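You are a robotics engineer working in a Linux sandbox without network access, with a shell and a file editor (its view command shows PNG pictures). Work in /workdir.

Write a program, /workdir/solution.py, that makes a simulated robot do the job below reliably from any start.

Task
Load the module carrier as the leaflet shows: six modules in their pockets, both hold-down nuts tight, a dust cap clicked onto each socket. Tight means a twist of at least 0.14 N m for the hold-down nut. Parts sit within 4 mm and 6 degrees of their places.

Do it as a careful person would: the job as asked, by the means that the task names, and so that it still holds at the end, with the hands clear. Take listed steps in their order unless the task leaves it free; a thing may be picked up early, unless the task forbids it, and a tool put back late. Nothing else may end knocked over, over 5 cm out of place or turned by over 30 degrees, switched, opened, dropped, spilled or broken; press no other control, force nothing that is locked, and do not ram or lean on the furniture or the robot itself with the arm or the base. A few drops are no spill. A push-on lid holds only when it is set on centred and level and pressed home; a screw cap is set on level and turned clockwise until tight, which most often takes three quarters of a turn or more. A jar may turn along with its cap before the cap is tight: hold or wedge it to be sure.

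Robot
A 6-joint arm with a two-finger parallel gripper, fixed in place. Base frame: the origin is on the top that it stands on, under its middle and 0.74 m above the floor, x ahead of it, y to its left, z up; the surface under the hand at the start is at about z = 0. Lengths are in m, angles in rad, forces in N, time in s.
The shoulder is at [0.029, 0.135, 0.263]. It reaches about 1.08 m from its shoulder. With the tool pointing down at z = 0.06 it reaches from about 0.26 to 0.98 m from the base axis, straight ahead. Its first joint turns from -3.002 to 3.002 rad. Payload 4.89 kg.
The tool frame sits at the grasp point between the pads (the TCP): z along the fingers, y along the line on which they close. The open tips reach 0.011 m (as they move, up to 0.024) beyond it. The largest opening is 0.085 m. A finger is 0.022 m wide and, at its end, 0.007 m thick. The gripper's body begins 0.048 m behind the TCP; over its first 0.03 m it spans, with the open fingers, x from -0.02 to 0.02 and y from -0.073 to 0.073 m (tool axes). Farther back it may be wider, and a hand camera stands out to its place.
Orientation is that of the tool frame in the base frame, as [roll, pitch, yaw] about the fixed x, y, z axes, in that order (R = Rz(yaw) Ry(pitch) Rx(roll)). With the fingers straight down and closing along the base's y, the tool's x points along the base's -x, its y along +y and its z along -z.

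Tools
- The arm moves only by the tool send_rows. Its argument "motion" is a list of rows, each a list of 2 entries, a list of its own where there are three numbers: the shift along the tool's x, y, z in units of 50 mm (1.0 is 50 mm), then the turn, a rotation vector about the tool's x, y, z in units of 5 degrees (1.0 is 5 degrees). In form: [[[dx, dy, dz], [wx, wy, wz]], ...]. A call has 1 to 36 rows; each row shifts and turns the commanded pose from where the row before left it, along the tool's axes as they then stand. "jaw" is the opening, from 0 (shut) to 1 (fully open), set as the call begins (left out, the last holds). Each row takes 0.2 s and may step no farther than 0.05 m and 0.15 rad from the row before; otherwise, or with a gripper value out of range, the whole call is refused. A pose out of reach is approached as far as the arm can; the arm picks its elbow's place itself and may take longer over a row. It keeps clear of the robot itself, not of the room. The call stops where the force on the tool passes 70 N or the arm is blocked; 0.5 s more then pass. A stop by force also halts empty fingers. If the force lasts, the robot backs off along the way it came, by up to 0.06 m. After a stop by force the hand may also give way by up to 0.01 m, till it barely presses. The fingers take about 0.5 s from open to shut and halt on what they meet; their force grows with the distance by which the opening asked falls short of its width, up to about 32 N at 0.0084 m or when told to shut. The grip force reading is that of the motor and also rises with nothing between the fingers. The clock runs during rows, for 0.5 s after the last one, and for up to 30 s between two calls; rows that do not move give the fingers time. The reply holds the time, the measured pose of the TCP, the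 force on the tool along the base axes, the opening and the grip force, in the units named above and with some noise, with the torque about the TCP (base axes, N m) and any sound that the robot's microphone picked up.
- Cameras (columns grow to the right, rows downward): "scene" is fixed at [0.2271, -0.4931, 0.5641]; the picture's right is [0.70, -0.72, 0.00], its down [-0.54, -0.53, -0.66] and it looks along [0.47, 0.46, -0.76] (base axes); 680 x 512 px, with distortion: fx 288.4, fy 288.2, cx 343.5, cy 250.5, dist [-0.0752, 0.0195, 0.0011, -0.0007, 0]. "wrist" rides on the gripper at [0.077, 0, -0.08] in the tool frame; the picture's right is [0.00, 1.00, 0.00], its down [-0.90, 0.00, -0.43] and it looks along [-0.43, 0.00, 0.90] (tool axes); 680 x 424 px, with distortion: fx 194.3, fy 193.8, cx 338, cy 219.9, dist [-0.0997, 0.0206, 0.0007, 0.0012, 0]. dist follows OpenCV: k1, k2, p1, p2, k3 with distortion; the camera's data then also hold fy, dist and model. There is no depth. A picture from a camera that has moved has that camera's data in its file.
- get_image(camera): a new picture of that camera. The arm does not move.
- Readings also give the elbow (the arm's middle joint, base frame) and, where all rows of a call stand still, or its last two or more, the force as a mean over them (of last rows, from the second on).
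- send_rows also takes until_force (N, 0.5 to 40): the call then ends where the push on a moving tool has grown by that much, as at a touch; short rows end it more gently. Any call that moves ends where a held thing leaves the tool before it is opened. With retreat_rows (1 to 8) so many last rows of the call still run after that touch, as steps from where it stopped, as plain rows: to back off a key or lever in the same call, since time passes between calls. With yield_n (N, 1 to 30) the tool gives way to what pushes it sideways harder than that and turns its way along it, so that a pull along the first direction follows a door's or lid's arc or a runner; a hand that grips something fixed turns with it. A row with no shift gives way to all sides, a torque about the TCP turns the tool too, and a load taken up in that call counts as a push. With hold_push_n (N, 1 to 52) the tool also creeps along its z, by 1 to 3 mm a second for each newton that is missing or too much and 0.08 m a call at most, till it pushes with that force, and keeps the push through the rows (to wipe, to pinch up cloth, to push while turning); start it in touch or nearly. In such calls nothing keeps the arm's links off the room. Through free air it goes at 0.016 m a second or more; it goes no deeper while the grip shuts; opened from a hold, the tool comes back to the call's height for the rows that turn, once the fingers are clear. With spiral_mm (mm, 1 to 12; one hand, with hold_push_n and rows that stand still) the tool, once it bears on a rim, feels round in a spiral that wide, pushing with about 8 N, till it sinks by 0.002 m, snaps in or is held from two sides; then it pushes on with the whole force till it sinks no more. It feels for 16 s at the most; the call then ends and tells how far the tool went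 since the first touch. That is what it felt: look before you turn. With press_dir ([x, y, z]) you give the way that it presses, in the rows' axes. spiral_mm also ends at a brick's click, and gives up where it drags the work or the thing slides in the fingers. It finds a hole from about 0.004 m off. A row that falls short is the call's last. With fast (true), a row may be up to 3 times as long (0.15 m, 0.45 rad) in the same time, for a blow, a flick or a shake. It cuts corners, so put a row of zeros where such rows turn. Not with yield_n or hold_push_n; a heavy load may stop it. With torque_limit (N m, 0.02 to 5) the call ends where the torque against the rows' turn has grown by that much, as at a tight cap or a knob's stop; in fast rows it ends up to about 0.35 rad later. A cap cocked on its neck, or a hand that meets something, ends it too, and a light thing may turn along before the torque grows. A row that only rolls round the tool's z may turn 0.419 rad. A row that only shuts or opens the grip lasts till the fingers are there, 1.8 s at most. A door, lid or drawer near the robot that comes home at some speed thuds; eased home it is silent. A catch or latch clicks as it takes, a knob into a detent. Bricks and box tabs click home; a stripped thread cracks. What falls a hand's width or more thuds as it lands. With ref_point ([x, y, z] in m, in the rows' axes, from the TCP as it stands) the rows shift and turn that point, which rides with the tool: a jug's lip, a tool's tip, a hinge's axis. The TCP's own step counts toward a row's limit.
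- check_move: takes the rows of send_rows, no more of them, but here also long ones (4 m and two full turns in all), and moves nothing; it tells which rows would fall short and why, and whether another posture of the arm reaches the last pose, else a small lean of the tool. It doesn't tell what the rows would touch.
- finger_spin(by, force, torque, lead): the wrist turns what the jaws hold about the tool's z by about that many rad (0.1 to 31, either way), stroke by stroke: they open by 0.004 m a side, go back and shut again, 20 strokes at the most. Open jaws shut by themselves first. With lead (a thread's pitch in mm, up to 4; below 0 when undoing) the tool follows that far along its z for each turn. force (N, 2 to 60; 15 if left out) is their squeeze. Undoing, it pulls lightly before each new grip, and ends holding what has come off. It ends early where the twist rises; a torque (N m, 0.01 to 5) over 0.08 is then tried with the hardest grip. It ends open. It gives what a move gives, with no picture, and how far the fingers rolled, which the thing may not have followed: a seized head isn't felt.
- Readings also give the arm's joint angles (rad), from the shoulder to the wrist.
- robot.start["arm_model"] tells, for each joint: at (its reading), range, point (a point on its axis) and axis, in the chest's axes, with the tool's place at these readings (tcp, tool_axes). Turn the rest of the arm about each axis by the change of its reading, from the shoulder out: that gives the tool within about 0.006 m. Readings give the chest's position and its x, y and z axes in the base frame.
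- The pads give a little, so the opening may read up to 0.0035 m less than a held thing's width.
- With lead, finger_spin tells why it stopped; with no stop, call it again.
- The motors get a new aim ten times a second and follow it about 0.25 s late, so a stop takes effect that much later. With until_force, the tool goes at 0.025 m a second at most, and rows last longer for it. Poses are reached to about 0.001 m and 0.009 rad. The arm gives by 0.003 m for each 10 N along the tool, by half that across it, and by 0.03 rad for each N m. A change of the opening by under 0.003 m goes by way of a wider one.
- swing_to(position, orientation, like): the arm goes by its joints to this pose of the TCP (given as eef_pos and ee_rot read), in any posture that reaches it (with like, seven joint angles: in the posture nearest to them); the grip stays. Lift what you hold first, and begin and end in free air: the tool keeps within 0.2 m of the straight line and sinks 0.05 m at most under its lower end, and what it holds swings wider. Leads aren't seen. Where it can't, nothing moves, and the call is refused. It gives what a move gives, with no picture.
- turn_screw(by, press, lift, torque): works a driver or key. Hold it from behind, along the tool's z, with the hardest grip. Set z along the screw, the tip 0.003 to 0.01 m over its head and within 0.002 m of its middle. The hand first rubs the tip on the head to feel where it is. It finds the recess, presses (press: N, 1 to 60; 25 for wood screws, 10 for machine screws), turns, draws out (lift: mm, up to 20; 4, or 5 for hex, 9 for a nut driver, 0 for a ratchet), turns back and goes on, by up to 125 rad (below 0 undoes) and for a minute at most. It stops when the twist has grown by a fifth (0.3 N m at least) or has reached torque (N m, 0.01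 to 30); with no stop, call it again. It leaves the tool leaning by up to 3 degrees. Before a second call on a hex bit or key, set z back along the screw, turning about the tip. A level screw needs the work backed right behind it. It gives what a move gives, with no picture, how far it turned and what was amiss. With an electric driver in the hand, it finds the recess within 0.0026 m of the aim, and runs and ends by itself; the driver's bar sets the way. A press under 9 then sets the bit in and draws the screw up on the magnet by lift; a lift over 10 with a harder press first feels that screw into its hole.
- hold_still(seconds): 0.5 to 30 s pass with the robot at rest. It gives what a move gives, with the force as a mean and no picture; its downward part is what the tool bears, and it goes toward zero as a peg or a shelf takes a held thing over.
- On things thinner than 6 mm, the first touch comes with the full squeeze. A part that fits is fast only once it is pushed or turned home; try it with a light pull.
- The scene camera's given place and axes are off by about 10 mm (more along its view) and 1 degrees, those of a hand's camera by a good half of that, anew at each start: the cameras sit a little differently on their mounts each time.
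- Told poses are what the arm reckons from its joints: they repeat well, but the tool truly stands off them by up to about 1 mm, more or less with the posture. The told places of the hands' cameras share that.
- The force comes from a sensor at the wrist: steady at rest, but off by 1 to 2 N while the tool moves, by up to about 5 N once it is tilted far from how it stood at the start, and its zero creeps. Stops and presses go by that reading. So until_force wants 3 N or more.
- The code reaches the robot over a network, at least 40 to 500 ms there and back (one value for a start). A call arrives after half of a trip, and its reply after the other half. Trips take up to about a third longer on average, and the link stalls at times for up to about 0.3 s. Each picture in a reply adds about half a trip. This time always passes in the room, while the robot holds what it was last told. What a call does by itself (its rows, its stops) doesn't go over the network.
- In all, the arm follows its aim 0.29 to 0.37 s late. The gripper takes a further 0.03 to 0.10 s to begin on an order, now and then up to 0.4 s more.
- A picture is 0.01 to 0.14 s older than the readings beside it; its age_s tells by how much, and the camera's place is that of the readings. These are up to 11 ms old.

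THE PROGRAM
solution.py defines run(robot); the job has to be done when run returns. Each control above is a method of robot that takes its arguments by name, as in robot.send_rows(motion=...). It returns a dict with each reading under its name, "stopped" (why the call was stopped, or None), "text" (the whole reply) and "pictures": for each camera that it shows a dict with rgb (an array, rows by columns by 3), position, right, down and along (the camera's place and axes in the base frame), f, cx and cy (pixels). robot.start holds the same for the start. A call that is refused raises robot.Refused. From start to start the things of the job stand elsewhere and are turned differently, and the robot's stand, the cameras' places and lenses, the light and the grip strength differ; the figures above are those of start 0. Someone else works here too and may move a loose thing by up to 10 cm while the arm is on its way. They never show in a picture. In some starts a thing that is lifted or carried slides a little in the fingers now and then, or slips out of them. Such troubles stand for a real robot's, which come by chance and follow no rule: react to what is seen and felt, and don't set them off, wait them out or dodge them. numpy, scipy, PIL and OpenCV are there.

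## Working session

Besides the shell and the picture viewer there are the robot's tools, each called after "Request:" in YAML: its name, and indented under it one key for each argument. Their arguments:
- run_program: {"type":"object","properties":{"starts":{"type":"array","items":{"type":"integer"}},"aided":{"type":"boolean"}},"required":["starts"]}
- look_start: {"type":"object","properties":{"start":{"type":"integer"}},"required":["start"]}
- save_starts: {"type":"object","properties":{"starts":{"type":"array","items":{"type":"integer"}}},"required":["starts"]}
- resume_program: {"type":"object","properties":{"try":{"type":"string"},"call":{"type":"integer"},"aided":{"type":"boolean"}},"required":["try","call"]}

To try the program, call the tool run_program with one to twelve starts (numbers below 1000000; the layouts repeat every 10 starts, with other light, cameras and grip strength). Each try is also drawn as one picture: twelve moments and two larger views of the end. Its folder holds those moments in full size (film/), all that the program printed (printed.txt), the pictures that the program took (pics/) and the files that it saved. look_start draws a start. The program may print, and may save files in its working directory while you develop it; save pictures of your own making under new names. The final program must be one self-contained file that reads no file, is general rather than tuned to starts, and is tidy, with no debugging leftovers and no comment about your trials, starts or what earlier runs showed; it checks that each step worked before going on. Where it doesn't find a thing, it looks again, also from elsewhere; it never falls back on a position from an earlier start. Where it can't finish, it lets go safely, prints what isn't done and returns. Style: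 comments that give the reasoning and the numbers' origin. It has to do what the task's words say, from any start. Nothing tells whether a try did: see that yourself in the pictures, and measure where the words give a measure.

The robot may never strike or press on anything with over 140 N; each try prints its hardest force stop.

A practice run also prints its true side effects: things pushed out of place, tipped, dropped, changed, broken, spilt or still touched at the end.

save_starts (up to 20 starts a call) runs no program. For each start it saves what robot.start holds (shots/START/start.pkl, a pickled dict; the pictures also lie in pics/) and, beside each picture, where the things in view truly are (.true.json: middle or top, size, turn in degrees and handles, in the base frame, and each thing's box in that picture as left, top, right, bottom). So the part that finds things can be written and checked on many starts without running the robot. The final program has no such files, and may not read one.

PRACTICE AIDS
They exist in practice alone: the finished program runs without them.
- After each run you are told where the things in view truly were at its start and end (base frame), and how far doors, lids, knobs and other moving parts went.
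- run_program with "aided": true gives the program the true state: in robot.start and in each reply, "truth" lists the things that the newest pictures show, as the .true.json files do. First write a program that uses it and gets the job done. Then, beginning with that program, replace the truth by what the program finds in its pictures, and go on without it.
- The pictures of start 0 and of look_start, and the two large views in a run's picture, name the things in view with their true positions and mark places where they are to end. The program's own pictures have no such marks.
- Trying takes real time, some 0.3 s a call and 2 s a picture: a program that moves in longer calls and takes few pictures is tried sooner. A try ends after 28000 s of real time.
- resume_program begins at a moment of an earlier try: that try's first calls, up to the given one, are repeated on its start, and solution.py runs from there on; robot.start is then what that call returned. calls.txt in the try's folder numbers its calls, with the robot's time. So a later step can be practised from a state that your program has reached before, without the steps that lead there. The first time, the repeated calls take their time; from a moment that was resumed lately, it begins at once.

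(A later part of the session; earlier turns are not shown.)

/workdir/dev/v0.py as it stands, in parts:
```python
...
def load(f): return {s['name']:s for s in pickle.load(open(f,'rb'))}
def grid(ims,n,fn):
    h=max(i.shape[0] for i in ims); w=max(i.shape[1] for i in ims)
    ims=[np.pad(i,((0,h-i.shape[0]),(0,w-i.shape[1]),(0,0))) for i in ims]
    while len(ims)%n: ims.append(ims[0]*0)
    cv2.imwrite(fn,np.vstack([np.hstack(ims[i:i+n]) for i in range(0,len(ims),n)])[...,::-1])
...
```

```bash
cd /workdir; cat src/p2_models.py
```

```text
# ------------------------------------------------------------------ models

# Mixes of red, green and blue in which the different edges stand out.
GREY = np.array([1, 1, 1]) / 3
RED = np.array([1.0, 0, 0])
REDNESS = np.array([1, -0.5, -0.5])
YELLOWNESS = np.array([0.5, 0.5, -1])
GREENNESS = np.array([-1.0, 1, 0])


def rectangle(x, y, width, height):
    w, h = width / 2, height / 2
    return [(x - w, y - h), (x + w, y - h), (x + w, y + h), (x - w, y + h)]


def along_outline(corners, z, pitch):
    """Points along an anticlockwise outline and their outward normals."""
    points, normals = [], []
    for a, b in zip(np.array(corners, float), np.roll(corners, -1, 0)):
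        length = np.linalg.norm(b - a)
        trim = min(0.1 * length + 1, 5)  # blur rounds the corners
        count = max(2, round(length / pitch))
        for s in np.linspace(trim, length - trim, count):
            points.append([*(a + (b - a) * s / length), z])
            normals.append([b[1] - a[1], a[0] - b[0], 0])
    return np.array(points) * MM, unit(np.array(normals))


def along_circle(x, y, radius, z, count):
    angle = np.arange(count) * 2 * np.pi / count
    normals = np.c_[np.cos(angle), np.sin(angle), 0 * angle]
    return (normals * radius + (x, y, z)) * MM, normals


def mark(ring, mix, wall=0):
    """An edge on a level face, with more of mix inside the ring than outside.

    With wall = 1 it counts only where the wall under it faces the camera,
    with -1 only where that wall is turned away.
    """
    points, out = ring
    n = len(points)
    return dict(point=points, face=np.tile(EZ, (n, 1)), side=out,
                mix=np.tile(mix, (n, 1)), wall=np.full(n, wall), mark=np.ones(n, bool))


def rim(ring, face=EZ):
    """An edge of the body, between the given face and the ring's wall."""
    edges = mark(ring, GREY)
    return dict(edges, face=np.tile(face, (len(ring[0]), 1)), mark=~edges["mark"])


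def box_rims(lo, hi, pitch):
    corners = [(lo[0], lo[1]), (hi[0], lo[1]), (hi[0], hi[1]), (lo[0], hi[1])]
    rims = [rim(along_outline(corners, hi[2], pitch)),
            rim(along_outline(corners, lo[2], pitch), -EZ)]
    heights = np.linspace(lo[2], hi[2], 5)[1:-1]
    for (x, y), (face, side) in zip(corners, [(-EX, -EY), (EX, -EY), (EX, EY), (-EX, EY)]):
        points = np.array([(x, y, z) for z in heights]) * MM
        rims.append(rim((points, np.tile(side, (3, 1))), face))
    return rims


class Model:
    """A thing's solids and edge samples; colour sets it off from the table."""

    def __init__(self, name, solids, edges, colour):
        self.name, self.solids, self.colour = name, solids, colour
        for key in edges[0]:
            setattr(self, key, np.concatenate([group[key] for group in edges]))
        self.hull = self.point[~self.mark]
        self.radius = np.hypot(self.hull[:, 0], self.hull[:, 1]).max()


def pattern(step, half_width, half_height, patches):
    """Rough looks for searching: grid points (m) and their colours.

    Each patch is (x, y, width, height, z, rgb); later ones cover earlier ones.
    """
    points, colours = [], []
    for x in np.arange(-half_width, half_width + 1, step):
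        for y in np.arange(-half_height, half_height + 1, step):
            over = [p for p in patches if abs(x - p[0]) <= p[2] / 2 and abs(y - p[1]) <= p[3] / 2]
            if over:
                points.append((x, y, over[-1][4]))
                colours.append(np.ones(3) * over[-1][5])
    return np.array(points) * MM, np.array(colours)


# The carrier is the same after a half turn. Its pockets leave a module 2.3 mm
# of play all round; the sockets point outward, as the leaflet shows.
CARRIER_TOP, POCKET_FLOOR, STUD_TOP = 22 * MM, 6 * MM, 39 * MM
POCKETS = [turn(EZ * half) @ shift(x * MM, 64 * MM, POCKET_FLOOR)
           for half in (0, np.pi) for x in (-103, 0, 103)]
STUDS = [shift(x * MM, 0, CARRIER_TOP) for x in (-51.5, 51.5)]
POCKET_OUTLINE = [(-45.3, -58.3), (45.3, -58.3), (45.3, 20.3),
                  (13.2, 20.3), (13.2, 58.3), (-45.3, 58.3)]
CARRIER = Model(
    "carrier",
    [Solid((-162, -136, 0), (162, 136, 22)),
     cylinder(3, 22, 39, -51.5), cylinder(3, 22, 39, 51.5)],
    [rim(along_outline(rectangle(0, 0, 324, 272), 22, 9)),
     rim(along_outline(rectangle(0, 0, 324, 272), 0, 12), -EZ)]
    + [mark(along_outline(apply(pocket, np.c_[POCKET_OUTLINE, np.zeros(6)] * MM)[:, :2] / MM,
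                          22, 16), -GREY) for pocket in POCKETS],
    -GREY)
CARRIER_LOOKS = pattern(25, 175, 150, [(0, 0, 360, 310, 10, 1.0), (0, 0, 324, 272, 22, 0.35)])

# A module: an L-shaped board with a coil, a green dot, two chips, a label and
# the tall socket with its pale rim. The components reach up to 16 mm.
SOCKET = shift(-16 * MM, 43.4 * MM, 30 * MM)  # the middle of the socket's top
BOARD_OUTLINE = [(-42.7, -55.7), (42.7, -55.7), (42.7, 17.5),
                 (10.3, 17.5), (10.3, 55.7), (-42.7, 55.7)]
MODULE = Model(
    "module",
    [Solid((-42.7, -55.7, 0), (42.7, 17.5, 11)), Solid((-42.7, 17, 0), (10.3, 55.7, 11)),
     Solid((-39, 35.4, 11), (7, 51.4, 30))],
    [rim(along_outline(BOARD_OUTLINE, 11, 8)), rim(along_outline(BOARD_OUTLINE, 0, 16), -EZ),
     mark(along_circle(-25.8, -26.4, 7.3, 15.6, 18), RED),
     mark(along_circle(25.9, 1.6, 4.7, 16.3, 14), GREENNESS),
     mark(along_outline(rectangle(-12, 11.5, 22.2, 16.2), 14.5, 4), -GREY, -1),
     mark(along_outline(rectangle(-16, 43.4, 41.6, 11.7), 30.2, 3), -GREY),
     mark(along_outline(rectangle(-16, 43.4, 46.3, 16.3), 30.2, 3), GREY, 1)],
    YELLOWNESS)
BOARD_GREEN = (0.66, 0.71, 0.58)
MODULE_LOOKS = pattern(5, 50, 60, [
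    (0, 0, 110, 130, 12, 0.9), (0, -19, 86, 74, 12, BOARD_GREEN),
    (-16, 37, 54, 38, 12, BOARD_GREEN), (-26, -26, 20, 20, 12, 0.3),
    (-26, -26, 12, 12, 12, (0.75, 0.42, 0.22)), (26, 2, 10, 10, 12, (0.5, 0.85, 0.68)),
    (-12, 11.5, 22, 16, 12, 0.28), (0, -22, 9, 9, 12, 0.3), (27, -36, 18, 22, 12, 0.95),
    (-16, 43, 46, 16, 28, 0.25)])

# A cap: a box with a rib on top. Clicked home, it overlaps the socket by 8 mm.
CAP_BODY, CAP_RIB = ((-25.8, -10.8, 0.4), (25.8, 10.8, 11)), ((-14, -2.6, 11), (14, 2.6, 20.8))
CAP_SEAT = SOCKET @ shift(0, 0, -8 * MM)
CAP = Model("cap", [Solid(*CAP_BODY), Solid(*CAP_RIB)],
            box_rims(*CAP_BODY, 2.5) + [rim(along_outline(rectangle(0, 0, 28, 5.2), 20.8, 4))],
            REDNESS)

# A nut: a wide flange and a knurled hub with an M6 hole (1 mm pitch).
NUT = Model(
    "nut", [cylinder(23.8, 0.4, 4.2), cylinder(13.5, 4.2, 22.3)],
    [rim(along_circle(0, 0, 23.8, 4.2, 48)), rim(along_circle(0, 0, 23.8, 0.4, 48), -EZ),
     rim(along_circle(0, 0, 13.5, 22.3, 32)), mark(along_circle(0, 0, 3.2, 22.3, 12), -RED)],
    YELLOWNESS)

# The leaflet: an A3 sheet that leans back by 27 degrees on a prop; its frame
# is in the middle of its lower edge. The patches are its title and drawings.
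SHEET = turn(EX * 63 * DEG)
LEAFLET_SOLIDS = [Solid((-210, 0, -6), (210, 297, 0), pose=SHEET),
                  Solid((-210, 55, 0), (210, 195, 110)), Solid((-210, 110, 0), (210, 170, 210))]
SHEET_LOOKS = pattern(14, 203, 140, [
    (x, y - 148, w, h, 0, shade) for x, y, w, h, shade in [
        (0, 148, 420, 297, 1.0), (-69, 283, 242, 18, 0.6), (-148, 191, 76, 50, 0.25),
        (-48, 190, 76, 50, 0.55), (52, 188, 76, 50, 0.5), (151, 186, 76, 50, 0.6),
        (-152, 53, 76, 50, 0.6), (-27, 72, 112, 74, 0.3), (125, 63, 122, 104, 0.3)]])
LEAFLET_LOOKS = apply(SHEET @ shift(0, 148 * MM, 0), SHEET_LOOKS[0]), SHEET_LOOKS[1]

# The robot's own stand: plate, the column under it, and the pole at its corner.
STAND = [Solid((-120, -220, 70), (150, 132, 100)), cylinder(100, 0, 70, 15, 0),
         cylinder(45, 100, 120, -85, -175), cylinder(28, 100, 1200, -85, -175)]

# The hand camera's nominal pose in the tool frame, as the task tells it.
MOUNT = frame(np.array([(0, 1, 0), (-0.9026, 0, -0.4305), (-0.4305, 0, 0.9026)]).T,
              (0.0769, 0, -0.0801))


def tip_reach(opening):
    """How far the tips stand beyond the TCP: they swing on 57 mm links,
    from 11 mm when fully open to 24 mm when shut."""
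    return np.sqrt(0.057 ** 2 - (opening / 2 - 0.0062) ** 2) - 0.0327


def hand_solids(opening):
    """Pads, finger backs, links and palm in the tool frame: what hides things."""
    w, tip = opening / 2 / MM, tip_reach(opening) / MM
    solids = [Solid((-30, -75, -140), (22, 75, -48))]
    for s in (1, -1):
        solids += [Solid((-11, s * w, tip - 38), (11, s * (w + 7.5), tip - 1)),
                   Solid((-8, s * (w + 7), tip - 38), (8, s * (w + 15), tip - 7)),
                   Solid((-20, s * (w + 2), -50), (17, s * (w + 35), tip - 39))]
    return solids
```

```bash
cd /workdir; cat src/p3_vision.py; cat dev/t3.py; cat dev/v0.py; cat dev/xlib.py
```

```text
# ------------------------------------------------------------------ vision

class View:
    """One picture with its camera; mount_error corrects the told pose."""

    def __init__(self, picture, opening=None, mount_error=np.zeros(6)):
        axes = np.array([picture[k] for k in ("right", "down", "along")]).T
        self.told = frame(Rotation.from_matrix(axes).as_matrix(), picture["position"])
        self.focal = np.array([picture["f"], picture.get("fy", picture["f"])])
        self.centre = np.array([picture["cx"], picture["cy"]])
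        self.dist = np.array(picture.get("dist", np.zeros(5)))
        self.tool = self.told @ inv(MOUNT)
        self.screens = STAND + ([] if opening is None else placed(hand_solids(opening), self.tool))
        self.correct(mount_error)
        # Most of any picture is grey table, wall or floor. Scaling that to a
        # neutral 150 takes out the camera's brightness and colour cast.
        rgb = picture["rgb"].astype(np.float32)
        sample = rgb[::4, ::4].reshape(-1, 3)
        shade = sample.mean(1)
        white = np.median(sample[shade > 0.6 * np.percentile(shade, 90)], 0)
        self.rgb = cv2.GaussianBlur(rgb * (150 / white), (0, 0), 0.6)

    def correct(self, mount_error):
        self.pose = self.told @ nudge(mount_error)
        self.eye = self.pose[:3, 3]

    def project(self, points):
        """Pixels of points; far off the picture for those beside or behind it."""
        p = (points - self.eye) @ self.pose[:3, :3]
        depth = np.maximum(p[..., 2], 1e-6)
        x, y = np.clip(p[..., 0] / depth, -4, 4), np.clip(p[..., 1] / depth, -4, 4)
        k1, k2, p1, p2, k3 = self.dist
        r2 = x * x + y * y
        gain = 1 + r2 * (k1 + r2 * (k2 + r2 * k3))
        bent = np.stack([x * gain + 2 * p1 * x * y + p2 * (r2 + 2 * x * x),
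                         y * gain + 2 * p2 * x * y + p1 * (r2 + 2 * y * y)], -1)
        return np.where((p[..., 2:] > 0.01) & (r2 < 8)[..., None],
                        bent * self.focal + self.centre, -1e3)

    def shows(self, points, screens=(), grow=1 * MM):
        pixels = self.project(points)
        inside = ((pixels > 4) & (pixels < np.array(self.rgb.shape[1::-1]) - 5)).all(-1)
        return inside & ~hidden(self.screens + list(screens), self.eye, points, grow)

    def colours(self, pixels):
        pixels = pixels.astype(np.float32)
        return cv2.remap(self.rgb, pixels[..., 0], pixels[..., 1], cv2.INTER_LINEAR)

    def from_above(self, corner, shape, step, z, screens=()):
        """The level plane at height z as a map (x by y), and where it is seen."""
        cells = np.stack(np.indices(shape), -1) * step + corner
        points = np.dstack([cells, np.full(shape, z)])
        return self.colours(self.project(points)), self.shows(points, screens, 3 * MM)


def find_edges(view, model, pose, reach, screens=()):
    """Look for the model's edges within reach pixels of where pose puts them.

    Gives the samples that should show, the pixel found for each, the edge's
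    normal in the picture, and a weight that is zero where none was found.
    """
    eye = apply(inv(pose), view.eye)
    sight = unit(eye - model.point)
    front, wall = (sight * model.face).sum(1), (sight * model.side).sum(1)
    beyond = model.point + (model.face + model.side) * 0.4 * MM
    outline = ~model.mark & (front * wall < 0) & ~hidden(model.solids, eye, beyond, upto=9)
    # Light comes from above, so at a crease the upper face is the brighter.
    upper = (model.face - model.side) @ pose[2, :3]
    crease = ~model.mark & (front > 0.2) & (wall > 0.2) & (np.abs(upper) > 0.5)
    marked = model.mark & (front > 0.15) & np.select(
        [model.wall > 0, model.wall < 0], [wall > 0.15, wall < 0], True)
    inward = np.where(outline[:, None], -model.face - model.side, -model.side)
    inward = np.where((crease & (upper < 0))[:, None], -model.face, inward)
    mix = np.where(outline[:, None], model.colour, model.mix)
    points = apply(pose, model.point)
    use = np.flatnonzero((outline | crease | marked) & view.shows(points, screens)
                         & ~hidden(model.solids, eye, model.point, -0.4 * MM))
    if not len(use):
        return use, np.zeros((0, 2)), np.zeros((0, 2)), np.zeros(0)

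    pixels = view.project(points[use])

    def in_picture(direction):
        return view.project(points[use] + direction[use] @ pose[:3, :3].T * 1e-4) - pixels

    tangent = unit(in_picture(np.cross(model.face, model.side)))
    normal = tangent[:, ::-1] * (1, -1)
    normal *= np.sign((normal * in_picture(inward)).sum(1))[:, None]
    steps = np.arange(-reach - 1, reach + 1.01, 0.25)
    line = pixels[:, None] + normal[:, None] * steps[:, None]
    strip = sum(view.colours(line + tangent[:, None] * k) for k in (-1.2, 0, 1.2)) / 3
    profile = np.einsum("nkc,nc->nk", strip, mix[use])
    slope, steps = profile[:, 4:] - profile[:, :-4], steps[2:-2]
    best = np.argmax(slope * np.exp(-0.5 * (steps / (1.2 * reach)) ** 2), 1)
    best = np.clip(best, 2, len(steps) - 3)
    before, peak, after = (slope[np.arange(len(use)), best + k] for k in (-2, 0, 2))
    fine = 0.25 * (before - after) / np.minimum(before - 2 * peak + after, -1e-6)
    found = pixels + normal * (steps[best] + np.clip(fine, -0.5, 0.5))[:, None]
    # Grain gives slopes of about one grey level a pixel.
    clear = (peak > 2) & (peak > 0.97 * np.maximum(before, after))
    return use, found, normal, clear * np.minimum(peak / 8, 1)


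# How far a pose may be from its guess: shifts and turns in the thing's axes.
LYING = np.array([20 * MM, 20 * MM, 0.05 * MM, 0.001, 0.001, 0.3])
FREE = np.array([8 * MM, 8 * MM, 8 * MM, 0.2, 0.2, 0.2])


def fit(view, model, guess, spread=LYING, reaches=(8, 5, 3, 2, 2), screens=()):
    """Refine a pose on the edges. Also gives the share of them that agree."""
    pose = guess
    for reach in reaches:
        use, found, normal, weight = find_edges(view, model, pose, reach, screens)
        if (weight > 0).sum() < 12:
            return guess, 0.0
        local = model.point[use]
        for _ in range(4):
            points = apply(pose, local)
            pixels = view.project(points)
            miss = ((found - pixels) * normal).sum(1)
            slope = np.stack([((view.project(points + axis * 1e-5) - pixels) * normal).sum(1)
                              for axis in pose[:3, :3].T], 1) / 1e-5
            jacobian = np.c_[slope, np.cross(local, slope)]
            trust = weight / (1 + (miss / (reach / 4)) ** 2) / 0.7 ** 2
            matrix = jacobian.T @ (jacobian * trust[:, None]) + np.diag(spread ** -2)
            pull = jacobian.T @ (miss * trust) - offset(guess, pose) / spread ** 2
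            pose = pose @ nudge(np.linalg.solve(matrix, pull))
    return pose, float(((np.abs(miss) < 0.8) & (weight > 0)).sum() / max(len(use), 30))


def calibrate(views, carrier, screens):
    """The hand camera's mount error and the carrier's pose, from views of the
    carrier with the hand turned and shifted."""
    def unpack(x):
        for view in views:
            view.correct(x[:6])
        return carrier @ flat(*x[6:])

    # The task gives the mount's error as about 6 mm and half a degree.
    spread = np.array([6 * MM] * 3 + [0.01] * 3 + [0.03, 0.03, 0.2])
    x = np.zeros(9)
    for reach in (14, 12, 10, 7, 5, 3, 2, 2):
        pose = unpack(x)
        edges = [find_edges(view, CARRIER, pose, reach, screens) for view in views]

        def misses(x):
            points = apply(unpack(x), CARRIER.point)
            return np.concatenate([((found - view.project(points[use])) * normal).sum(1) * weight
                                   for view, (use, found, normal, weight) in zip(views, edges)]
                                  + [x / spread * reach / 4])

        x = least_squares(misses, x, loss="cauchy", f_scale=reach / 5, x_scale=spread,
                          max_nfev=10).x
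    return x[:6], unpack(x)


def features(rgb):
    """Shade and two hues, with the faint hues weighted up to match."""
    return rgb @ np.array([GREY, -2 * GREENNESS, 2 * YELLOWNESS], np.float32).T


def correlate(view, looks, spots, yaws, step, screens=(), blur=0.6):
    """How well the looks match at each spot (x, y) and yaw: their normalised
    correlation, lessened where only a part of the thing would show."""
    points, colours = looks
    margin = np.hypot(points[:, 0], points[:, 1]).max() + 2 * step
    corner = spots.min(0) - margin
    shape = tuple(np.ceil((spots.max(0) + margin - corner) / step).astype(int))
    heights, layer = np.unique(points[:, 2].round(4), return_inverse=True)
    maps = []
    for z in heights:
        rgb, seen = view.from_above(corner, shape, step, z, screens)
        smooth = cv2.GaussianBlur(features(np.minimum(rgb, 190)), (0, 0), blur)
        maps.append(np.dstack([smooth, (smooth ** 2).sum(-1), np.ones(shape)]) * seen[..., None])
    maps = np.array(maps, np.float32).reshape(-1, 5)
    wanted = features(colours)
    sums = np.c_[wanted, (wanted ** 2).sum(1), np.ones(len(points))].astype(np.float32).T
    base = np.round((spots - corner) / step).astype(int) @ (shape[1], 1)
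    scores = np.zeros((len(spots), len(yaws)))
    for k, yaw in enumerate(yaws):
        cells = np.round(apply(flat(0, 0, yaw), points)[:, :2] / step).astype(int)
        index = cells @ (shape[1], 1) + layer * shape[0] * shape[1]
        s = sums @ maps.take(base[:, None] + index, 0)  # sums of products, looks by map
        count = np.maximum(s[:, 4, 4], 1)
        mean_map, mean_looks = s[:, 4, :3] / count[:, None], s[:, :3, 4] / count[:, None]
        both = np.trace(s[:, :3, :3], axis1=1, axis2=2) / count - (mean_map * mean_looks).sum(1)
        # The small floors keep plain areas from matching by their grain.
        var_map = s[:, 4, 3] / count - (mean_map ** 2).sum(1) + 100
        var_looks = s[:, 3, 4] / count - (mean_looks ** 2).sum(1) + 0.005
        scores[:, k] = both / np.sqrt(var_map * var_looks) * np.sqrt(count / len(points))
    return scores


def grid(centre, half, step):
    n = round(half / step)
    return np.array(list(itertools.product(range(-n, n + 1), repeat=2))) * step + centre


def best_match(views, looks, spots, yaws, step, screens=()):
    """The pose at which the looks match best over all views, and its score."""
    scores = sum(np.maximum(correlate(view, looks, spots, yaws, step, screens), 0) ** 3
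                 for view in views)
    i, k = np.unravel_index(scores.argmax(), scores.shape)
    return flat(*spots[i], yaws[k]), scores[i, k] ** (1 / 3)


def find_large(views, looks, screens=()):
    """Search all that the arm can reach for the carrier or the leaflet."""
    spots = grid((0.3, 0), 1.0, 0.02)
    spots = spots[np.abs(np.linalg.norm(spots, axis=1) - 0.6) < 0.4]
    pose, _ = best_match(views, looks, spots, np.arange(48) * 7.5 * DEG, 0.02, screens)
    yaws = yaw_of(pose) + np.arange(-6, 7) * 1.5 * DEG
    return best_match(views, looks, grid(pose[:2, 3], 0.035, 0.005), yaws, 0.005, screens)


def find_modules(view, centre, half, screens=()):
    """Modules that lie face up within half of centre, best first: (pose, score)."""
    step = 4 * MM
    n = round(half / step)
    corner = np.array(centre) - n * step
    rgb, seen = view.from_above(corner, (2 * n + 1, 2 * n + 1), step, 12 * MM, screens)
    # Only spots with fine detail all round them are worth a closer test.
    shade = rgb @ GREY.astype(np.float32)
    detail = np.abs(shade - cv2.GaussianBlur(shade, (0, 0), 2.5)) > 0.04 * shade + 1
    busy = cv2.blur((detail & seen).astype(np.float32), (15, 15)) > 0.3
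    spots = np.argwhere(busy[::2, ::2]) * 2 * step + corner
    if not len(spots):
        return []
    yaws = np.arange(36) * 10 * DEG
    scores = correlate(view, MODULE_LOOKS, spots, yaws, step, screens, 1.0)
    found = []
    while scores.max() > 0.35 and len(found) < 12:
        i, k = np.unravel_index(scores.argmax(), scores.shape)
        scores[np.linalg.norm(spots - spots[i], axis=1) < 0.05] = 0
        found.append(best_match([view], MODULE_LOOKS, grid(spots[i], 8 * MM, 2 * MM),
                                yaws[k] + np.arange(-4, 5) * 2.5 * DEG, 2 * MM, screens))
    return sorted((f for f in found if f[1] > 0.5), key=lambda f: -f[1])


def coloured(rgb, model):
    """Where a picture has the strong red of a cap or the yellow of a nut."""
    r, g, b = np.moveaxis(rgb, -1, 0)
    if model is CAP:
        return (r - g > 0.27 * r + 6) & (g - b < 0.15 * r + 2)
    return (g - b > 0.28 * r + 6) & (g > 0.7 * r) & (g < 1.05 * r)


def find_coloured(view, model, centre, half, screens=()):
    """Caps or nuts within half of centre, as (pose, score), by colour and size."""
    step = 2 * MM
    n = round(half / step)
    corner = np.array(centre) - n * step
    rgb, seen = view.from_above(corner, (2 * n + 1, 2 * n + 1), step, 9 * MM, screens)
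    count, labels = cv2.connectedComponents((coloured(rgb, model) & seen).astype(np.uint8))
    footprint = 4 * model.solids[0].half[0] * model.solids[0].half[1]
    found = []
    for label in np.flatnonzero(np.bincount(labels.ravel()) * step ** 2 > 0.4 * footprint)[1:]:
        cells = np.argwhere(labels == label) * step + corner
        sizes, axes = np.linalg.eigh(np.cov(cells.T))
        if sizes[1] < 0.035 ** 2:
            pose = flat(*cells.mean(0), np.arctan2(axes[1, 1], axes[0, 1]))
            found.append((pose, min(1.0, len(cells) * step ** 2 / footprint)))
    return found


import os; os.environ['OMP_NUM_THREADS']='1'
from sol import *
import pickle, json, time, sys
np.set_printoptions(precision=3,suppress=True,linewidth=200)
for i in map(int,sys.argv[1:]):
    s=pickle.load(open(f'../shots/{i}/start.pkl','rb'))
    T=[a for j in (i,i%10,i%10+10) for c in ('scene','wrist') for a in json.load(open(f'../shots/{j}/pics/000_{c}.true.json'))['things']]
    def err(name,pose,per):
        c=[a for a in T if name in a['name'] and (name=='carrier' or 'carrier' not in a['name'])]
        if not c: return f'({pose[0,3]:.2f},{pose[1,3]:.2f},{yaw_of(pose)/DEG:.0f})'
        a=min(c,key=lambda a:np.linalg.norm(pose[:2,3]-a['centre'][:2]))
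        return '%d/%d'%(np.linalg.norm(pose[:2,3]-a['centre'][:2])*1e3,abs((yaw_of(pose)/DEG-a['yaw']+per/2)%per-per/2))
    V=[View(s['pictures']['scene']),View(s['pictures']['wrist'],s['opening'])]
    t=time.time(); L,sl=find_large(V,LEAFLET_LOOKS); t1=time.time()-t
    scr=placed(LEAFLET_SOLIDS,L)
    C,sc=find_large(V,CARRIER_LOOKS,scr); 
    print(i,'leaf',err('leaflet',L@shift(0,.0965,0),360),'%.2f'%sl,'car',err('carrier',C,180),'%.2f'%sc,'t %.1f'%t1)
    for v in V:
        t=time.time()
        m=find_modules(v,(0.45,-0.1),0.85,scr); t1=time.time()-t
        print('    M',' '.join(err('module',p,360)+':%.2f'%s for p,s in m),'| C',' '.join(err('cap',p,180) for p,s in find_coloured(v,CAP,(0.45,-0.1),0.85,scr)),'| N',' '.join(err('nut',p,1) for p,s in find_coloured(v,NUT,(0.45,-0.1),0.85,scr)),'t %.1f %.1f'%(t1,time.time()-t))
import numpy as np, cv2, pickle
from scipy.spatial.transform import Rotation as Rot
class Cam:
    def __init__(s,pic,corr=np.zeros(6)):
        s.pic=pic; s.rgb=pic['rgb']
        R0=np.array([pic['right'],pic['down'],pic['along']]).T
        u,_,vt=np.linalg.svd(R0); s.R0=u@vt; s.t0=np.array(pic['position'],float)
        s.f=np.array([pic['f'],pic.get('fy',pic['f'])]); s.c=np.array([pic['cx'],pic['cy']]); s.d=np.array(pic['dist'])
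        s.set(corr)
    def set(s,corr):
        s.R=s.R0@Rot.from_rotvec(corr[3:6]).as_matrix(); s.t=s.t0+s.R0@corr[:3]
    def proj(s,P):
        Q=(np.asarray(P)-s.t)@s.R; z=np.maximum(Q[...,2],1e-4)
        x,y=Q[...,0]/z,Q[...,1]/z; r2=x*x+y*y; k1,k2,p1,p2,k3=s.d
        g=1+r2*(k1+r2*(k2+r2*k3))
        return np.stack([x*g+2*p1*x*y+p2*(r2+2*x*x),y*g+p1*(r2+2*y*y)+2*p2*x*y],-1)*s.f+s.c
    def ray(s,uv):
        K=np.array([[s.f[0],0,s.c[0]],[0,s.f[1],s.c[1]],[0,0,1]])
        n=cv2.undistortPointsIter(np.array(uv,float).reshape(-1,1,2),K,s.d,None,None,(3,50,1e-9)).reshape(-1,2)
        return np.c_[n,np.ones(len(n))]@s.R.T
    def hit(s,uv,z):
        d=s.ray(uv); return s.t+d*((z-s.t[2])/d[:,2])[:,None]
    def ortho(s,c,yaw,z,hw,hh,res):
        xs=np.arange(-hw,hw+1e-9,res); ys=np.arange(hh,-hh-1e-9,-res); X,Y=np.meshgrid(xs,ys)
        co,si=np.cos(yaw),np.sin(yaw)
        P=np.stack([c[0]+co*X-si*Y,c[1]+si*X+co*Y,X*0+z],-1); uv=s.proj(P).astype(np.float32)
        return cv2.remap(s.rgb,uv[...,0],uv[...,1],cv2.INTER_CUBIC)
def load(f): return {s['name']:s for s in pickle.load(open(f,'rb'))}
def grid(ims,n,fn):
    h=max(i.shape[0] for i in ims); w=max(i.shape[1] for i in ims)
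    ims=[np.pad(i,((0,h-i.shape[0]),(0,w-i.shape[1]),(0,0))) for i in ims]
    while len(ims)%n: ims.append(ims[0]*0)
    cv2.imwrite(fn,np.vstack([np.hstack(ims[i:i+n]) for i in range(0,len(ims),n)])[...,::-1])
def crop(rgb,c,hw,hh,f):
    x,y=int(c[0]),int(c[1]); im=np.pad(rgb,((300,300),(300,300),(0,0)))[y+300-hh:y+300+hh,x+300-hw:x+300+hw]
    return cv2.resize(im,None,fx=f,fy=f,interpolation=cv2.INTER_CUBIC)
import numpy as np, pickle, time
from scipy.spatial.transform import Rotation as Rot
def pose_of(r):
    return np.array(r['eef_pos'],float), Rot.from_euler('xyz',r['ee_rot']).as_matrix()
def down(yaw):
    # tool x (camera side) points along heading yaw
    c,s=np.cos(yaw),np.sin(yaw)
    return np.array([[c,s,0],[s,-c,0],[0,0,-1.]])
class X:
    def __init__(s,robot):
        s.r=robot; s.last=robot.start; s.p,s.R=pose_of(robot.start); s.shots=[]
    def rows(s,p,R,step=0.045,ang=0.14):
        rv=Rot.from_matrix(s.R.T@R).as_rotvec()
        n=int(max(1,np.ceil(np.linalg.norm(p-s.p)/step),np.ceil(np.linalg.norm(rv)/ang)))
        rows=[];Rc=s.R.copy()
        for i in range(n):
            rows.append([(Rc.T@(p-s.p)/n/0.05).tolist(),(rv/n/np.radians(5)).tolist()])
            Rc=Rc@Rot.from_rotvec(rv/n).as_matrix()
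        return rows
    def go(s,p,R=None,step=0.045,ang=0.14,quiet=False,still=0,**kw):
        p=np.array(p,float)
        if R is None: R=s.R
        rows=s.rows(p,R,step,ang)+[[[0,0,0],[0,0,0]]]*still
        for i in range(0,len(rows),36):
            r=s.r.send_rows(motion=rows[i:i+36],**kw)
            if r['stopped']: break
        s.last=r; pm,Rm=pose_of(r)
        if not quiet: print('go',p.round(4),'err mm',((pm-p)*1e3).round(1),'deg',np.degrees(Rot.from_matrix(R.T@Rm).as_rotvec()).round(2),'F',r['ft_force'],'T',r['wrist_torque'],'op',r['opening'],r['finger_force'],'stop',r['stopped'],'pics',list(r.get('pictures',{})),'t',r['clock'])
        if r['stopped'] or np.linalg.norm(pm-p)>0.004: s.p,s.R=pm,Rm
        else: s.p,s.R=p,R
        return r
    def shot(s,name,cam='wrist'):
        r=s.r.get_image(camera=cam)
        d=dict(r['pictures'][cam]); d['name']=name; d['reply']={k:v for k,v in r.items() if k!='pictures'}; d['tool']={k:v for k,v in s.last.items() if k!='pictures'}
        s.shots.append(d); return d
    def save(s,fn='shots.pkl'): pickle.dump(s.shots,open(fn,'wb'))
    def look(s,name,target,dist,yaw,lean=0.):
        # camera axis through target; lean=0 keeps the tool vertical, lean=-25.5deg makes the camera vertical
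        R=down(yaw)@Rot.from_rotvec([0,lean,0]).as_matrix()
        al=R@np.array([-0.43,0,0.903]); c=np.array(target)-dist*al
        p=c-R@np.array([0.077,0,-0.08])
        s.go(p,R); return s.shot(name)
def fr(pose,v):
    c,s=np.cos(pose[2]),np.sin(pose[2]); return np.array([pose[0]+c*v[0]-s*v[1],pose[1]+s*v[0]+c*v[1],v[2]])
def fine(x,p,R=None,**kw):
    p=np.array(p,float); R=x.R if R is None else R
    r=x.go(p,R,quiet=True,**kw); x.p,x.R=pose_of(r); return x.go(p,R)
def say(r): print('   >>',' | '.join(l for l in r['text'].split('\n') if not l.startswith(('chest','elbow','joint'))))
def tr(r,name,near):
    t=[a for a in r.get('truth',[]) if name in a['name']]
    if t:
        a=min(t,key=lambda a:np.hypot(a['centre'][0]-near[0],a['centre'][1]-near[1])); print('   truth',a['name'],a['centre'],a['yaw'],a['tilt'],a['foot_top_z'])
```

View /workdir/start0/pics/000_scene.png

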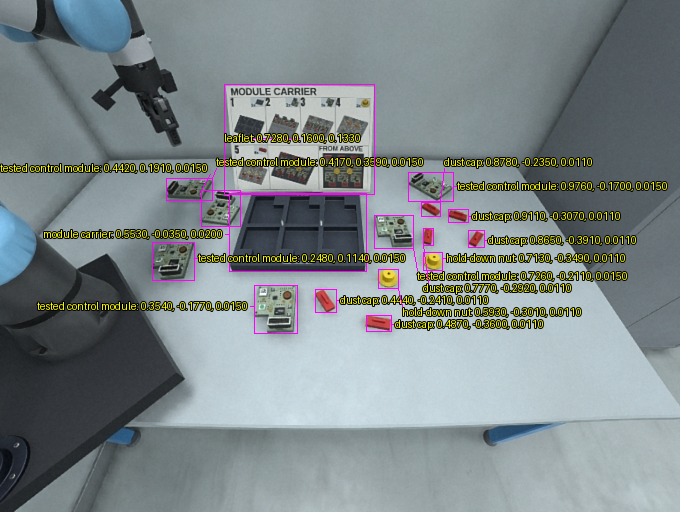

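View /workdir/start0/pics/000_wrist.png

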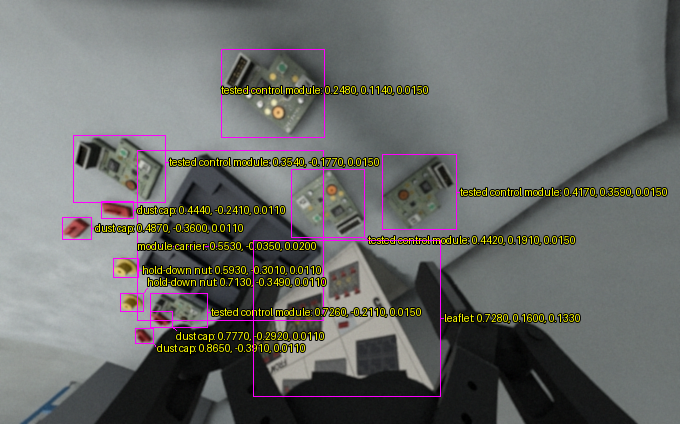

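```bash
cd /workdir; ls pics | head -50; ls shots/0 shots/0/pics; python3 - <<'E'
import json,numpy as np
for i in range(10):
    T={}
    for j in (i,i+10):
        for c in ('scene','wrist'):
            for a in json.load(open(f'shots/{j}/pics/000_{c}.true.json'))['things']:
                k=(a['name'].split()[0] if 0 else ''.join(ch for ch in a['name'] if not ch.isdigit()).strip(),round(a['centre'][0],2),round(a['centre'][1],2))
                T[k]=a
    print('start',i)
    for k,a in sorted(T.items()):
        print('   %-22s %.3f %.3f z%.3f yaw %.0f r=%.3f'%(k[0],a['centre'][0],a['centre'][1],a['centre'][2],a['yaw'],np.hypot(a['centre'][0]-.06,a['centre'][1])))
E
```

```text
shots/0:
pics
start.pkl

shots/0/pics:
000_scene.json
000_scene.png
000_scene.true.json
000_wrist.json
000_wrist.png
000_wrist.true.json
start 0
   dust cap               0.444 -0.241 z0.011 yaw 77 r=0.453
   dust cap               0.487 -0.360 z0.011 yaw -56 r=0.559
   dust cap               0.777 -0.292 z0.011 yaw -152 r=0.774
   dust cap               0.865 -0.391 z0.011 yaw 5 r=0.895
   dust cap               0.878 -0.235 z0.011 yaw -91 r=0.851
   dust cap               0.911 -0.307 z0.011 yaw -70 r=0.905
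   hold-down nut          0.593 -0.301 z0.011 yaw -146 r=0.612
   hold-down nut          0.713 -0.349 z0.011 yaw 70 r=0.740
   leaflet                0.728 0.160 z0.133 yaw -45 r=0.687
   module carrier         0.553 -0.035 z0.020 yaw -45 r=0.494
   tested control module  0.248 0.114 z0.015 yaw 141 r=0.220
   tested control module  0.354 -0.177 z0.015 yaw 138 r=0.343
   tested control module  0.417 0.359 z0.015 yaw 41 r=0.506
   tested control module  0.442 0.191 z0.015 yaw -55 r=0.427
   tested control module  0.726 -0.211 z0.015 yaw 138 r=0.699
   tested control module  0.976 -0.170 z0.015 yaw -2 r=0.932
start 1
   dust cap               0.433 -0.246 z0.011 yaw -59 r=0.447
   dust cap               0.594 -0.314 z0.011 yaw 54 r=0.619
   dust cap               0.702 -0.410 z0.011 yaw -143 r=0.762
   dust cap               0.759 -0.431 z0.011 yaw -117 r=0.821
   dust cap               0.784 -0.155 z0.011 yaw -116 r=0.740
   dust cap               0.884 -0.373 z0.011 yaw -116 r=0.904
   hold-down nut          0.611 -0.473 z0.011 yaw 14 r=0.726
   hold-down nut          0.695 -0.512 z0.011 yaw 120 r=0.816
   module carrier         0.537 -0.050 z0.020 yaw -45 r=0.480
   tested control module  0.178 0.233 z0.015 yaw -81 r=0.261
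   tested control module  0.246 -0.020 z0.015 yaw -52 r=0.187
   tested control module  0.303 0.139 z0.015 yaw 96 r=0.280
   tested control module  0.427 0.272 z0.015 yaw 88 r=0.457
   tested control module  0.697 -0.255 z0.015 yaw -141 r=0.686
   tested control module  0.877 -0.215 z0.015 yaw -166 r=0.845
start 2
   dust cap               0.535 -0.388 z0.011 yaw 17 r=0.613
   dust cap               0.556 -0.542 z0.011 yaw -58 r=0.735
   dust cap               0.649 -0.352 z0.011 yaw 90 r=0.686
   dust cap               0.686 -0.422 z0.011 yaw 77 r=0.755
   dust cap               0.835 -0.361 z0.011 yaw -134 r=0.855
   dust cap               0.943 -0.412 z0.011 yaw -52 r=0.974
   hold-down nut          0.431 -0.379 z0.011 yaw -109 r=0.530
   hold-down nut          0.757 -0.567 z0.011 yaw -50 r=0.898
   module carrier         0.515 -0.112 z0.020 yaw -48 r=0.469
   tested control module  0.174 0.173 z0.015 yaw -142 r=0.207
   tested control module  0.227 -0.011 z0.015 yaw 131 r=0.167
   tested control module  0.347 0.323 z0.015 yaw 99 r=0.432
   tested control module  0.376 0.096 z0.015 yaw 47 r=0.330
   tested control module  0.715 -0.257 z0.015 yaw -27 r=0.704
   tested control module  0.923 -0.231 z0.015 yaw 116 r=0.893
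start 3
   dust cap               0.115 -0.684 z0.011 yaw -95 r=0.686
   dust cap               0.141 -0.319 z0.011 yaw -108 r=0.329
   dust cap               0.150 -0.758 z0.011 yaw 114 r=0.763
   dust cap               0.167 -0.523 z0.011 yaw 172 r=0.534
   dust cap               0.238 -0.546 z0.011 yaw -125 r=0.574
   dust cap               0.295 -0.730 z0.011 yaw -5 r=0.767
   hold-down nut          0.072 -0.536 z0.011 yaw -108 r=0.536
   hold-down nut          0.249 -0.625 z0.011 yaw -80 r=0.653
   leaflet                0.623 -0.302 z0.133 yaw -88 r=0.639
   module carrier         0.349 -0.295 z0.020 yaw -88 r=0.413
   tested control module  0.193 0.083 z0.015 yaw -59 r=0.157
   tested control module  0.224 -0.065 z0.015 yaw -85 r=0.176
   tested control module  0.382 -0.038 z0.015 yaw -92 r=0.324
   tested control module  0.388 -0.542 z0.015 yaw 167 r=0.634
   tested control module  0.524 -0.728 z0.015 yaw 59 r=0.863
   tested control module  0.571 0.000 z0.015 yaw -5 r=0.511
start 4
   dust cap               0.305 -0.240 z0.011 yaw -146 r=0.343
   dust cap               0.327 -0.349 z0.011 yaw 31 r=0.439
   dust cap               0.378 -0.259 z0.011 yaw 47 r=0.410
   dust cap               0.569 -0.365 z0.011 yaw 143 r=0.626
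   dust cap               0.689 -0.286 z0.011 yaw -14 r=0.691
   dust cap               0.727 -0.374 z0.011 yaw 91 r=0.765
   hold-down nut          0.263 -0.122 z0.011 yaw 92 r=0.237
   hold-down nut          0.411 -0.368 z0.011 yaw 39 r=0.509
   leaflet                0.698 0.189 z0.133 yaw -46 r=0.665
   module carrier         0.470 0.027 z0.020 yaw -48 r=0.411
   tested control module  0.086 0.176 z0.015 yaw -48 r=0.178
   tested control module  0.118 0.329 z0.015 yaw 38 r=0.334
   tested control module  0.237 0.133 z0.015 yaw -55 r=0.221
   tested control module  0.422 0.342 z0.015 yaw -160 r=0.498
   tested control module  0.705 -0.124 z0.015 yaw -78 r=0.657
   tested control module  0.919 -0.216 z0.015 yaw 1 r=0.886
start 5
   dust cap               0.032 -0.738 z0.011 yaw -55 r=0.739
   dust cap               0.045 -0.451 z0.011 yaw 50 r=0.451
   dust cap               0.109 -0.666 z0.011 yaw 93 r=0.668
   dust cap               0.214 -0.643 z0.011 yaw 112 r=0.661
   dust cap               0.284 -0.897 z0.011 yaw 60 r=0.925
   dust cap               0.580 -0.676 z0.011 yaw -13 r=0.853
   hold-down nut          0.196 -0.888 z0.011 yaw -65 r=0.898
   hold-down nut          0.308 -0.767 z0.011 yaw -164 r=0.806
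   leaflet                0.634 -0.415 z0.133 yaw -90 r=0.708
   module carrier         0.332 -0.418 z0.020 yaw -84 r=0.499
   tested control module  0.263 -0.035 z0.015 yaw -104 r=0.206
   tested control module  0.270 -0.170 z0.015 yaw 96 r=0.270
   tested control module  0.422 -0.148 z0.015 yaw 59 r=0.391
   tested control module  0.427 -0.686 z0.015 yaw -96 r=0.778
   tested control module  0.458 0.024 z0.015 yaw 13 r=0.399
   tested control module  0.458 0.025 z0.015 yaw 13 r=0.399
   tested control module  0.506 -0.853 z0.015 yaw -159 r=0.963
start 6
   dust cap               0.288 0.123 z0.011 yaw -144 r=0.259
   dust cap               0.325 0.072 z0.011 yaw 82 r=0.275
   dust cap               0.334 0.275 z0.011 yaw -74 r=0.388
   dust cap               0.387 0.183 z0.011 yaw 65 r=0.375
   dust cap               0.443 0.082 z0.011 yaw 120 r=0.392
   dust cap               0.455 0.352 z0.011 yaw -60 r=0.529
   hold-down nut          0.276 -0.078 z0.011 yaw -28 r=0.230
   hold-down nut          0.406 0.035 z0.011 yaw 41 r=0.348
   module carrier         0.675 0.214 z0.020 yaw -137 r=0.651
   tested control module  0.442 -0.185 z0.015 yaw 44 r=0.424
   tested control module  0.530 0.014 z0.015 yaw -131 r=0.470
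   tested control module  0.574 0.502 z0.015 yaw -33 r=0.718
   tested control module  0.834 0.677 z0.015 yaw -75 r=1.028
   tested control module  0.889 0.378 z0.015 yaw -160 r=0.911
   tested control module  0.975 0.524 z0.015 yaw 149 r=1.054
start 7
   dust cap               0.050 -0.645 z0.011 yaw 147 r=0.645
   dust cap               0.127 -0.557 z0.011 yaw -71 r=0.561
   dust cap               0.153 -0.761 z0.011 yaw 17 r=0.767
   dust cap               0.249 -0.848 z0.011 yaw -33 r=0.869
   dust cap               0.269 -0.734 z0.011 yaw -160 r=0.763
   dust cap               0.410 -0.805 z0.011 yaw -31 r=0.878
   hold-down nut          0.184 -0.692 z0.011 yaw -116 r=0.703
   hold-down nut          0.209 -0.564 z0.011 yaw -81 r=0.583
   module carrier         0.218 -0.352 z0.020 yaw 4 r=0.386
   tested control module  0.192 -0.077 z0.015 yaw 73 r=0.153
   tested control module  0.262 0.105 z0.015 yaw -17 r=0.228
   tested control module  0.348 -0.113 z0.015 yaw 25 r=0.309
   tested control module  0.371 -0.687 z0.015 yaw -90 r=0.754
   tested control module  0.389 -0.578 z0.015 yaw -81 r=0.665
   tested control module  0.445 0.126 z0.015 yaw -76 r=0.405
start 8
   dust cap               0.564 -0.360 z0.011 yaw -160 r=0.619
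   dust cap               0.633 -0.397 z0.011 yaw -108 r=0.697
   dust cap               0.637 -0.107 z0.011 yaw 67 r=0.587
   dust cap               0.635 -0.105 z0.011 yaw 67 r=0.585
   dust cap               0.654 -0.288 z0.011 yaw -18 r=0.660
   dust cap               0.656 -0.290 z0.011 yaw -18 r=0.663
   dust cap               0.692 -0.434 z0.011 yaw -5 r=0.767
   dust cap               0.759 -0.295 z0.011 yaw 42 r=0.759
   hold-down nut          0.794 -0.594 z0.011 yaw 32 r=0.944
   hold-down nut          0.865 -0.399 z0.011 yaw 53 r=0.898
   leaflet                0.695 0.120 z0.133 yaw -44 r=0.646
   leaflet                0.696 0.119 z0.133 yaw -44 r=0.647
   module carrier         0.404 -0.227 z0.020 yaw 46 r=0.412
   tested control module  0.249 -0.041 z0.015 yaw -178 r=0.193
   tested control module  0.351 0.186 z0.015 yaw 96 r=0.345
   tested control module  0.410 0.318 z0.015 yaw -138 r=0.473
   tested control module  0.511 0.037 z0.015 yaw 144 r=0.453
   tested control module  0.828 -0.204 z0.015 yaw -62 r=0.795
   tested control module  0.971 -0.310 z0.015 yaw 42 r=0.962
start 9
   dust cap               0.028 -0.656 z0.011 yaw 97 r=0.657
   dust cap               0.058 -0.782 z0.011 yaw 82 r=0.782
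   dust cap               0.148 -0.686 z0.011 yaw -95 r=0.692
   dust cap               0.185 -0.802 z0.011 yaw -93 r=0.812
   dust cap               0.307 -0.892 z0.011 yaw -57 r=0.926
   dust cap               0.407 -0.560 z0.011 yaw 93 r=0.659
   hold-down nut          0.097 -0.455 z0.011 yaw 141 r=0.457
   hold-down nut          0.197 -0.572 z0.011 yaw 114 r=0.588
   leaflet                0.569 -0.287 z0.133 yaw -89 r=0.584
   module carrier         0.307 -0.341 z0.020 yaw -87 r=0.421
   tested control module  0.197 0.068 z0.015 yaw 65 r=0.153
   tested control module  0.208 -0.080 z0.015 yaw -114 r=0.168
   tested control module  0.291 -0.693 z0.015 yaw -2 r=0.730
   tested control module  0.389 -0.109 z0.015 yaw -94 r=0.347
   tested control module  0.459 0.054 z0.015 yaw 124 r=0.403
   tested control module  0.534 -0.664 z0.015 yaw 149 r=0.816
```

```bash
cd /workdir/dev; python3 - <<'E'
import pickle,numpy as np,cv2
from v0 import grid
ims=[]
for i in range(10):
    s=pickle.load(open(f'../shots/{i}/start.pkl','rb'))
    im=s['pictures']['scene']['rgb'].copy()
    cv2.putText(im,str(i),(10,30),0,1,(255,0,0),2)
    ims.append(im)
    print(i,s['pictures']['scene']['position'],s['eef_pos'],s['ee_rot'],s['joint angles'])
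grid(ims[:6],3,'../pics/all_a.png'); grid(ims[6:],2,'../pics/all_b.png')
print(s.keys()); print(s['arm_model'])
E
```

```text
0 [ 0.2271 -0.4931  0.5641] [0.3885, 0.2126, 0.2538] [-3.142, 0.0, 3.141] [0.225, -0.185, 0.0, 2.246, 2.061, 1.571, 0.225]
1 [0.2215 0.4888 0.566 ] [0.3403, -0.3622, 0.3057] [3.142, 0.002, -3.14] [-1.21, -0.068, 0.0, 2.002, 1.936, 1.569, -1.211]
2 [ 0.2265 -0.6412  0.5657] [0.366, -0.305, 0.2723] [3.141, 0.0, 3.141] [-1.1, -0.098, 0.0, 2.122, 2.025, 1.571, -1.1]
3 [ 0.0553 -0.4976  0.5616] [0.3329, -0.3463, 0.274] [3.141, -0.002, -3.14] [-1.211, -0.077, 0.0, 2.1, 2.021, 1.573, -1.213]
4 [0.2239 0.4919 0.5639] [0.4563, -0.0882, 0.2815] [3.141, 0.0, -3.141] [-0.555, -0.178, 0.0, 2.164, 1.984, 1.571, -0.555]
5 [ 0.3998 -0.6485  0.721 ] [0.2292, -0.4607, 0.2691] [3.141, 0.0, 3.141] [-1.496, 0.052, 0.0, 1.986, 2.037, 1.571, -1.494]
6 [0.4022 0.6446 0.7221] [0.2382, 0.4476, 0.3227] [3.142, 0.0, 3.141] [0.911, -0.023, 0.0, 1.913, 1.89, 1.571, 0.911]
7 [ 0.3981 -0.6484  0.5606] [0.2159, -0.597, 0.2951] [-3.141, 0.0, -3.14] [-1.534, 0.318, 0.0, 1.592, 1.909, 1.571, -1.536]
8 [ 0.222  -0.6419  0.7235] [0.5393, -0.1522, 0.3438] [-3.141, 0.0, 3.141] [-0.578, 0.019, 0.0, 1.815, 1.834, 1.571, -0.578]
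9 [ 0.2216 -0.4993  0.5606] [0.4502, -0.2158, 0.2422] [3.142, 0.0, 3.141] [-0.81, -0.023, 0.0, 2.14, 2.117, 1.571, -0.81]
dict_keys(['stopped', 'text', 'clock', 'eef_pos', 'ee_rot', 'ft_force', 'wrist_torque', 'opening', 'finger_force', 'joint angles', 'elbow', 'chest position', 'chest axes', 'pictures', 'arm_model'])
{'at': [-0.81036, -0.02286, 0.0, 2.13995, 2.11691, 1.5708, -0.81036], 'range': [[-2.96706, 2.96706], [-1.65806, 1.95477], [0.0, 0.0], [0.03491, 2.86234], [-1.15192, 4.76475], [-2.96706, 2.96706], [-3.05433, 3.05433]], 'point': [[0.06, 0.0, 0.0], [0.16, 0.0951, 0.0], [0.16, 0.0951, 0.0], [0.0584, 0.0119, 0.4249], [0.2892, -0.2308, 0.2213], [0.3812, -0.1433, 0.2213], [0.4502, -0.2157, 0.1213]], 'axis': [[0.0, 0.0, 1.0], [0.7245, 0.6892, 0.0], [0.0, 0.0, 0.0], [0.7245, 0.6892, 0.0], [-0.7245, -0.6892, 0.0], [-0.6892, 0.7245, 0.0001], [-0.0001, 0.0001, -1.0]], 'slides': [False, False, False, False, False, False, False], 'tcp': [0.4502, -0.2157, -0.0208], 'tool_axes': [[-1.0, 0.0001, 0.0001], [0.0001, 1.0, 0.0001], [-0.0001, 0.0001, -1.0]]}
```

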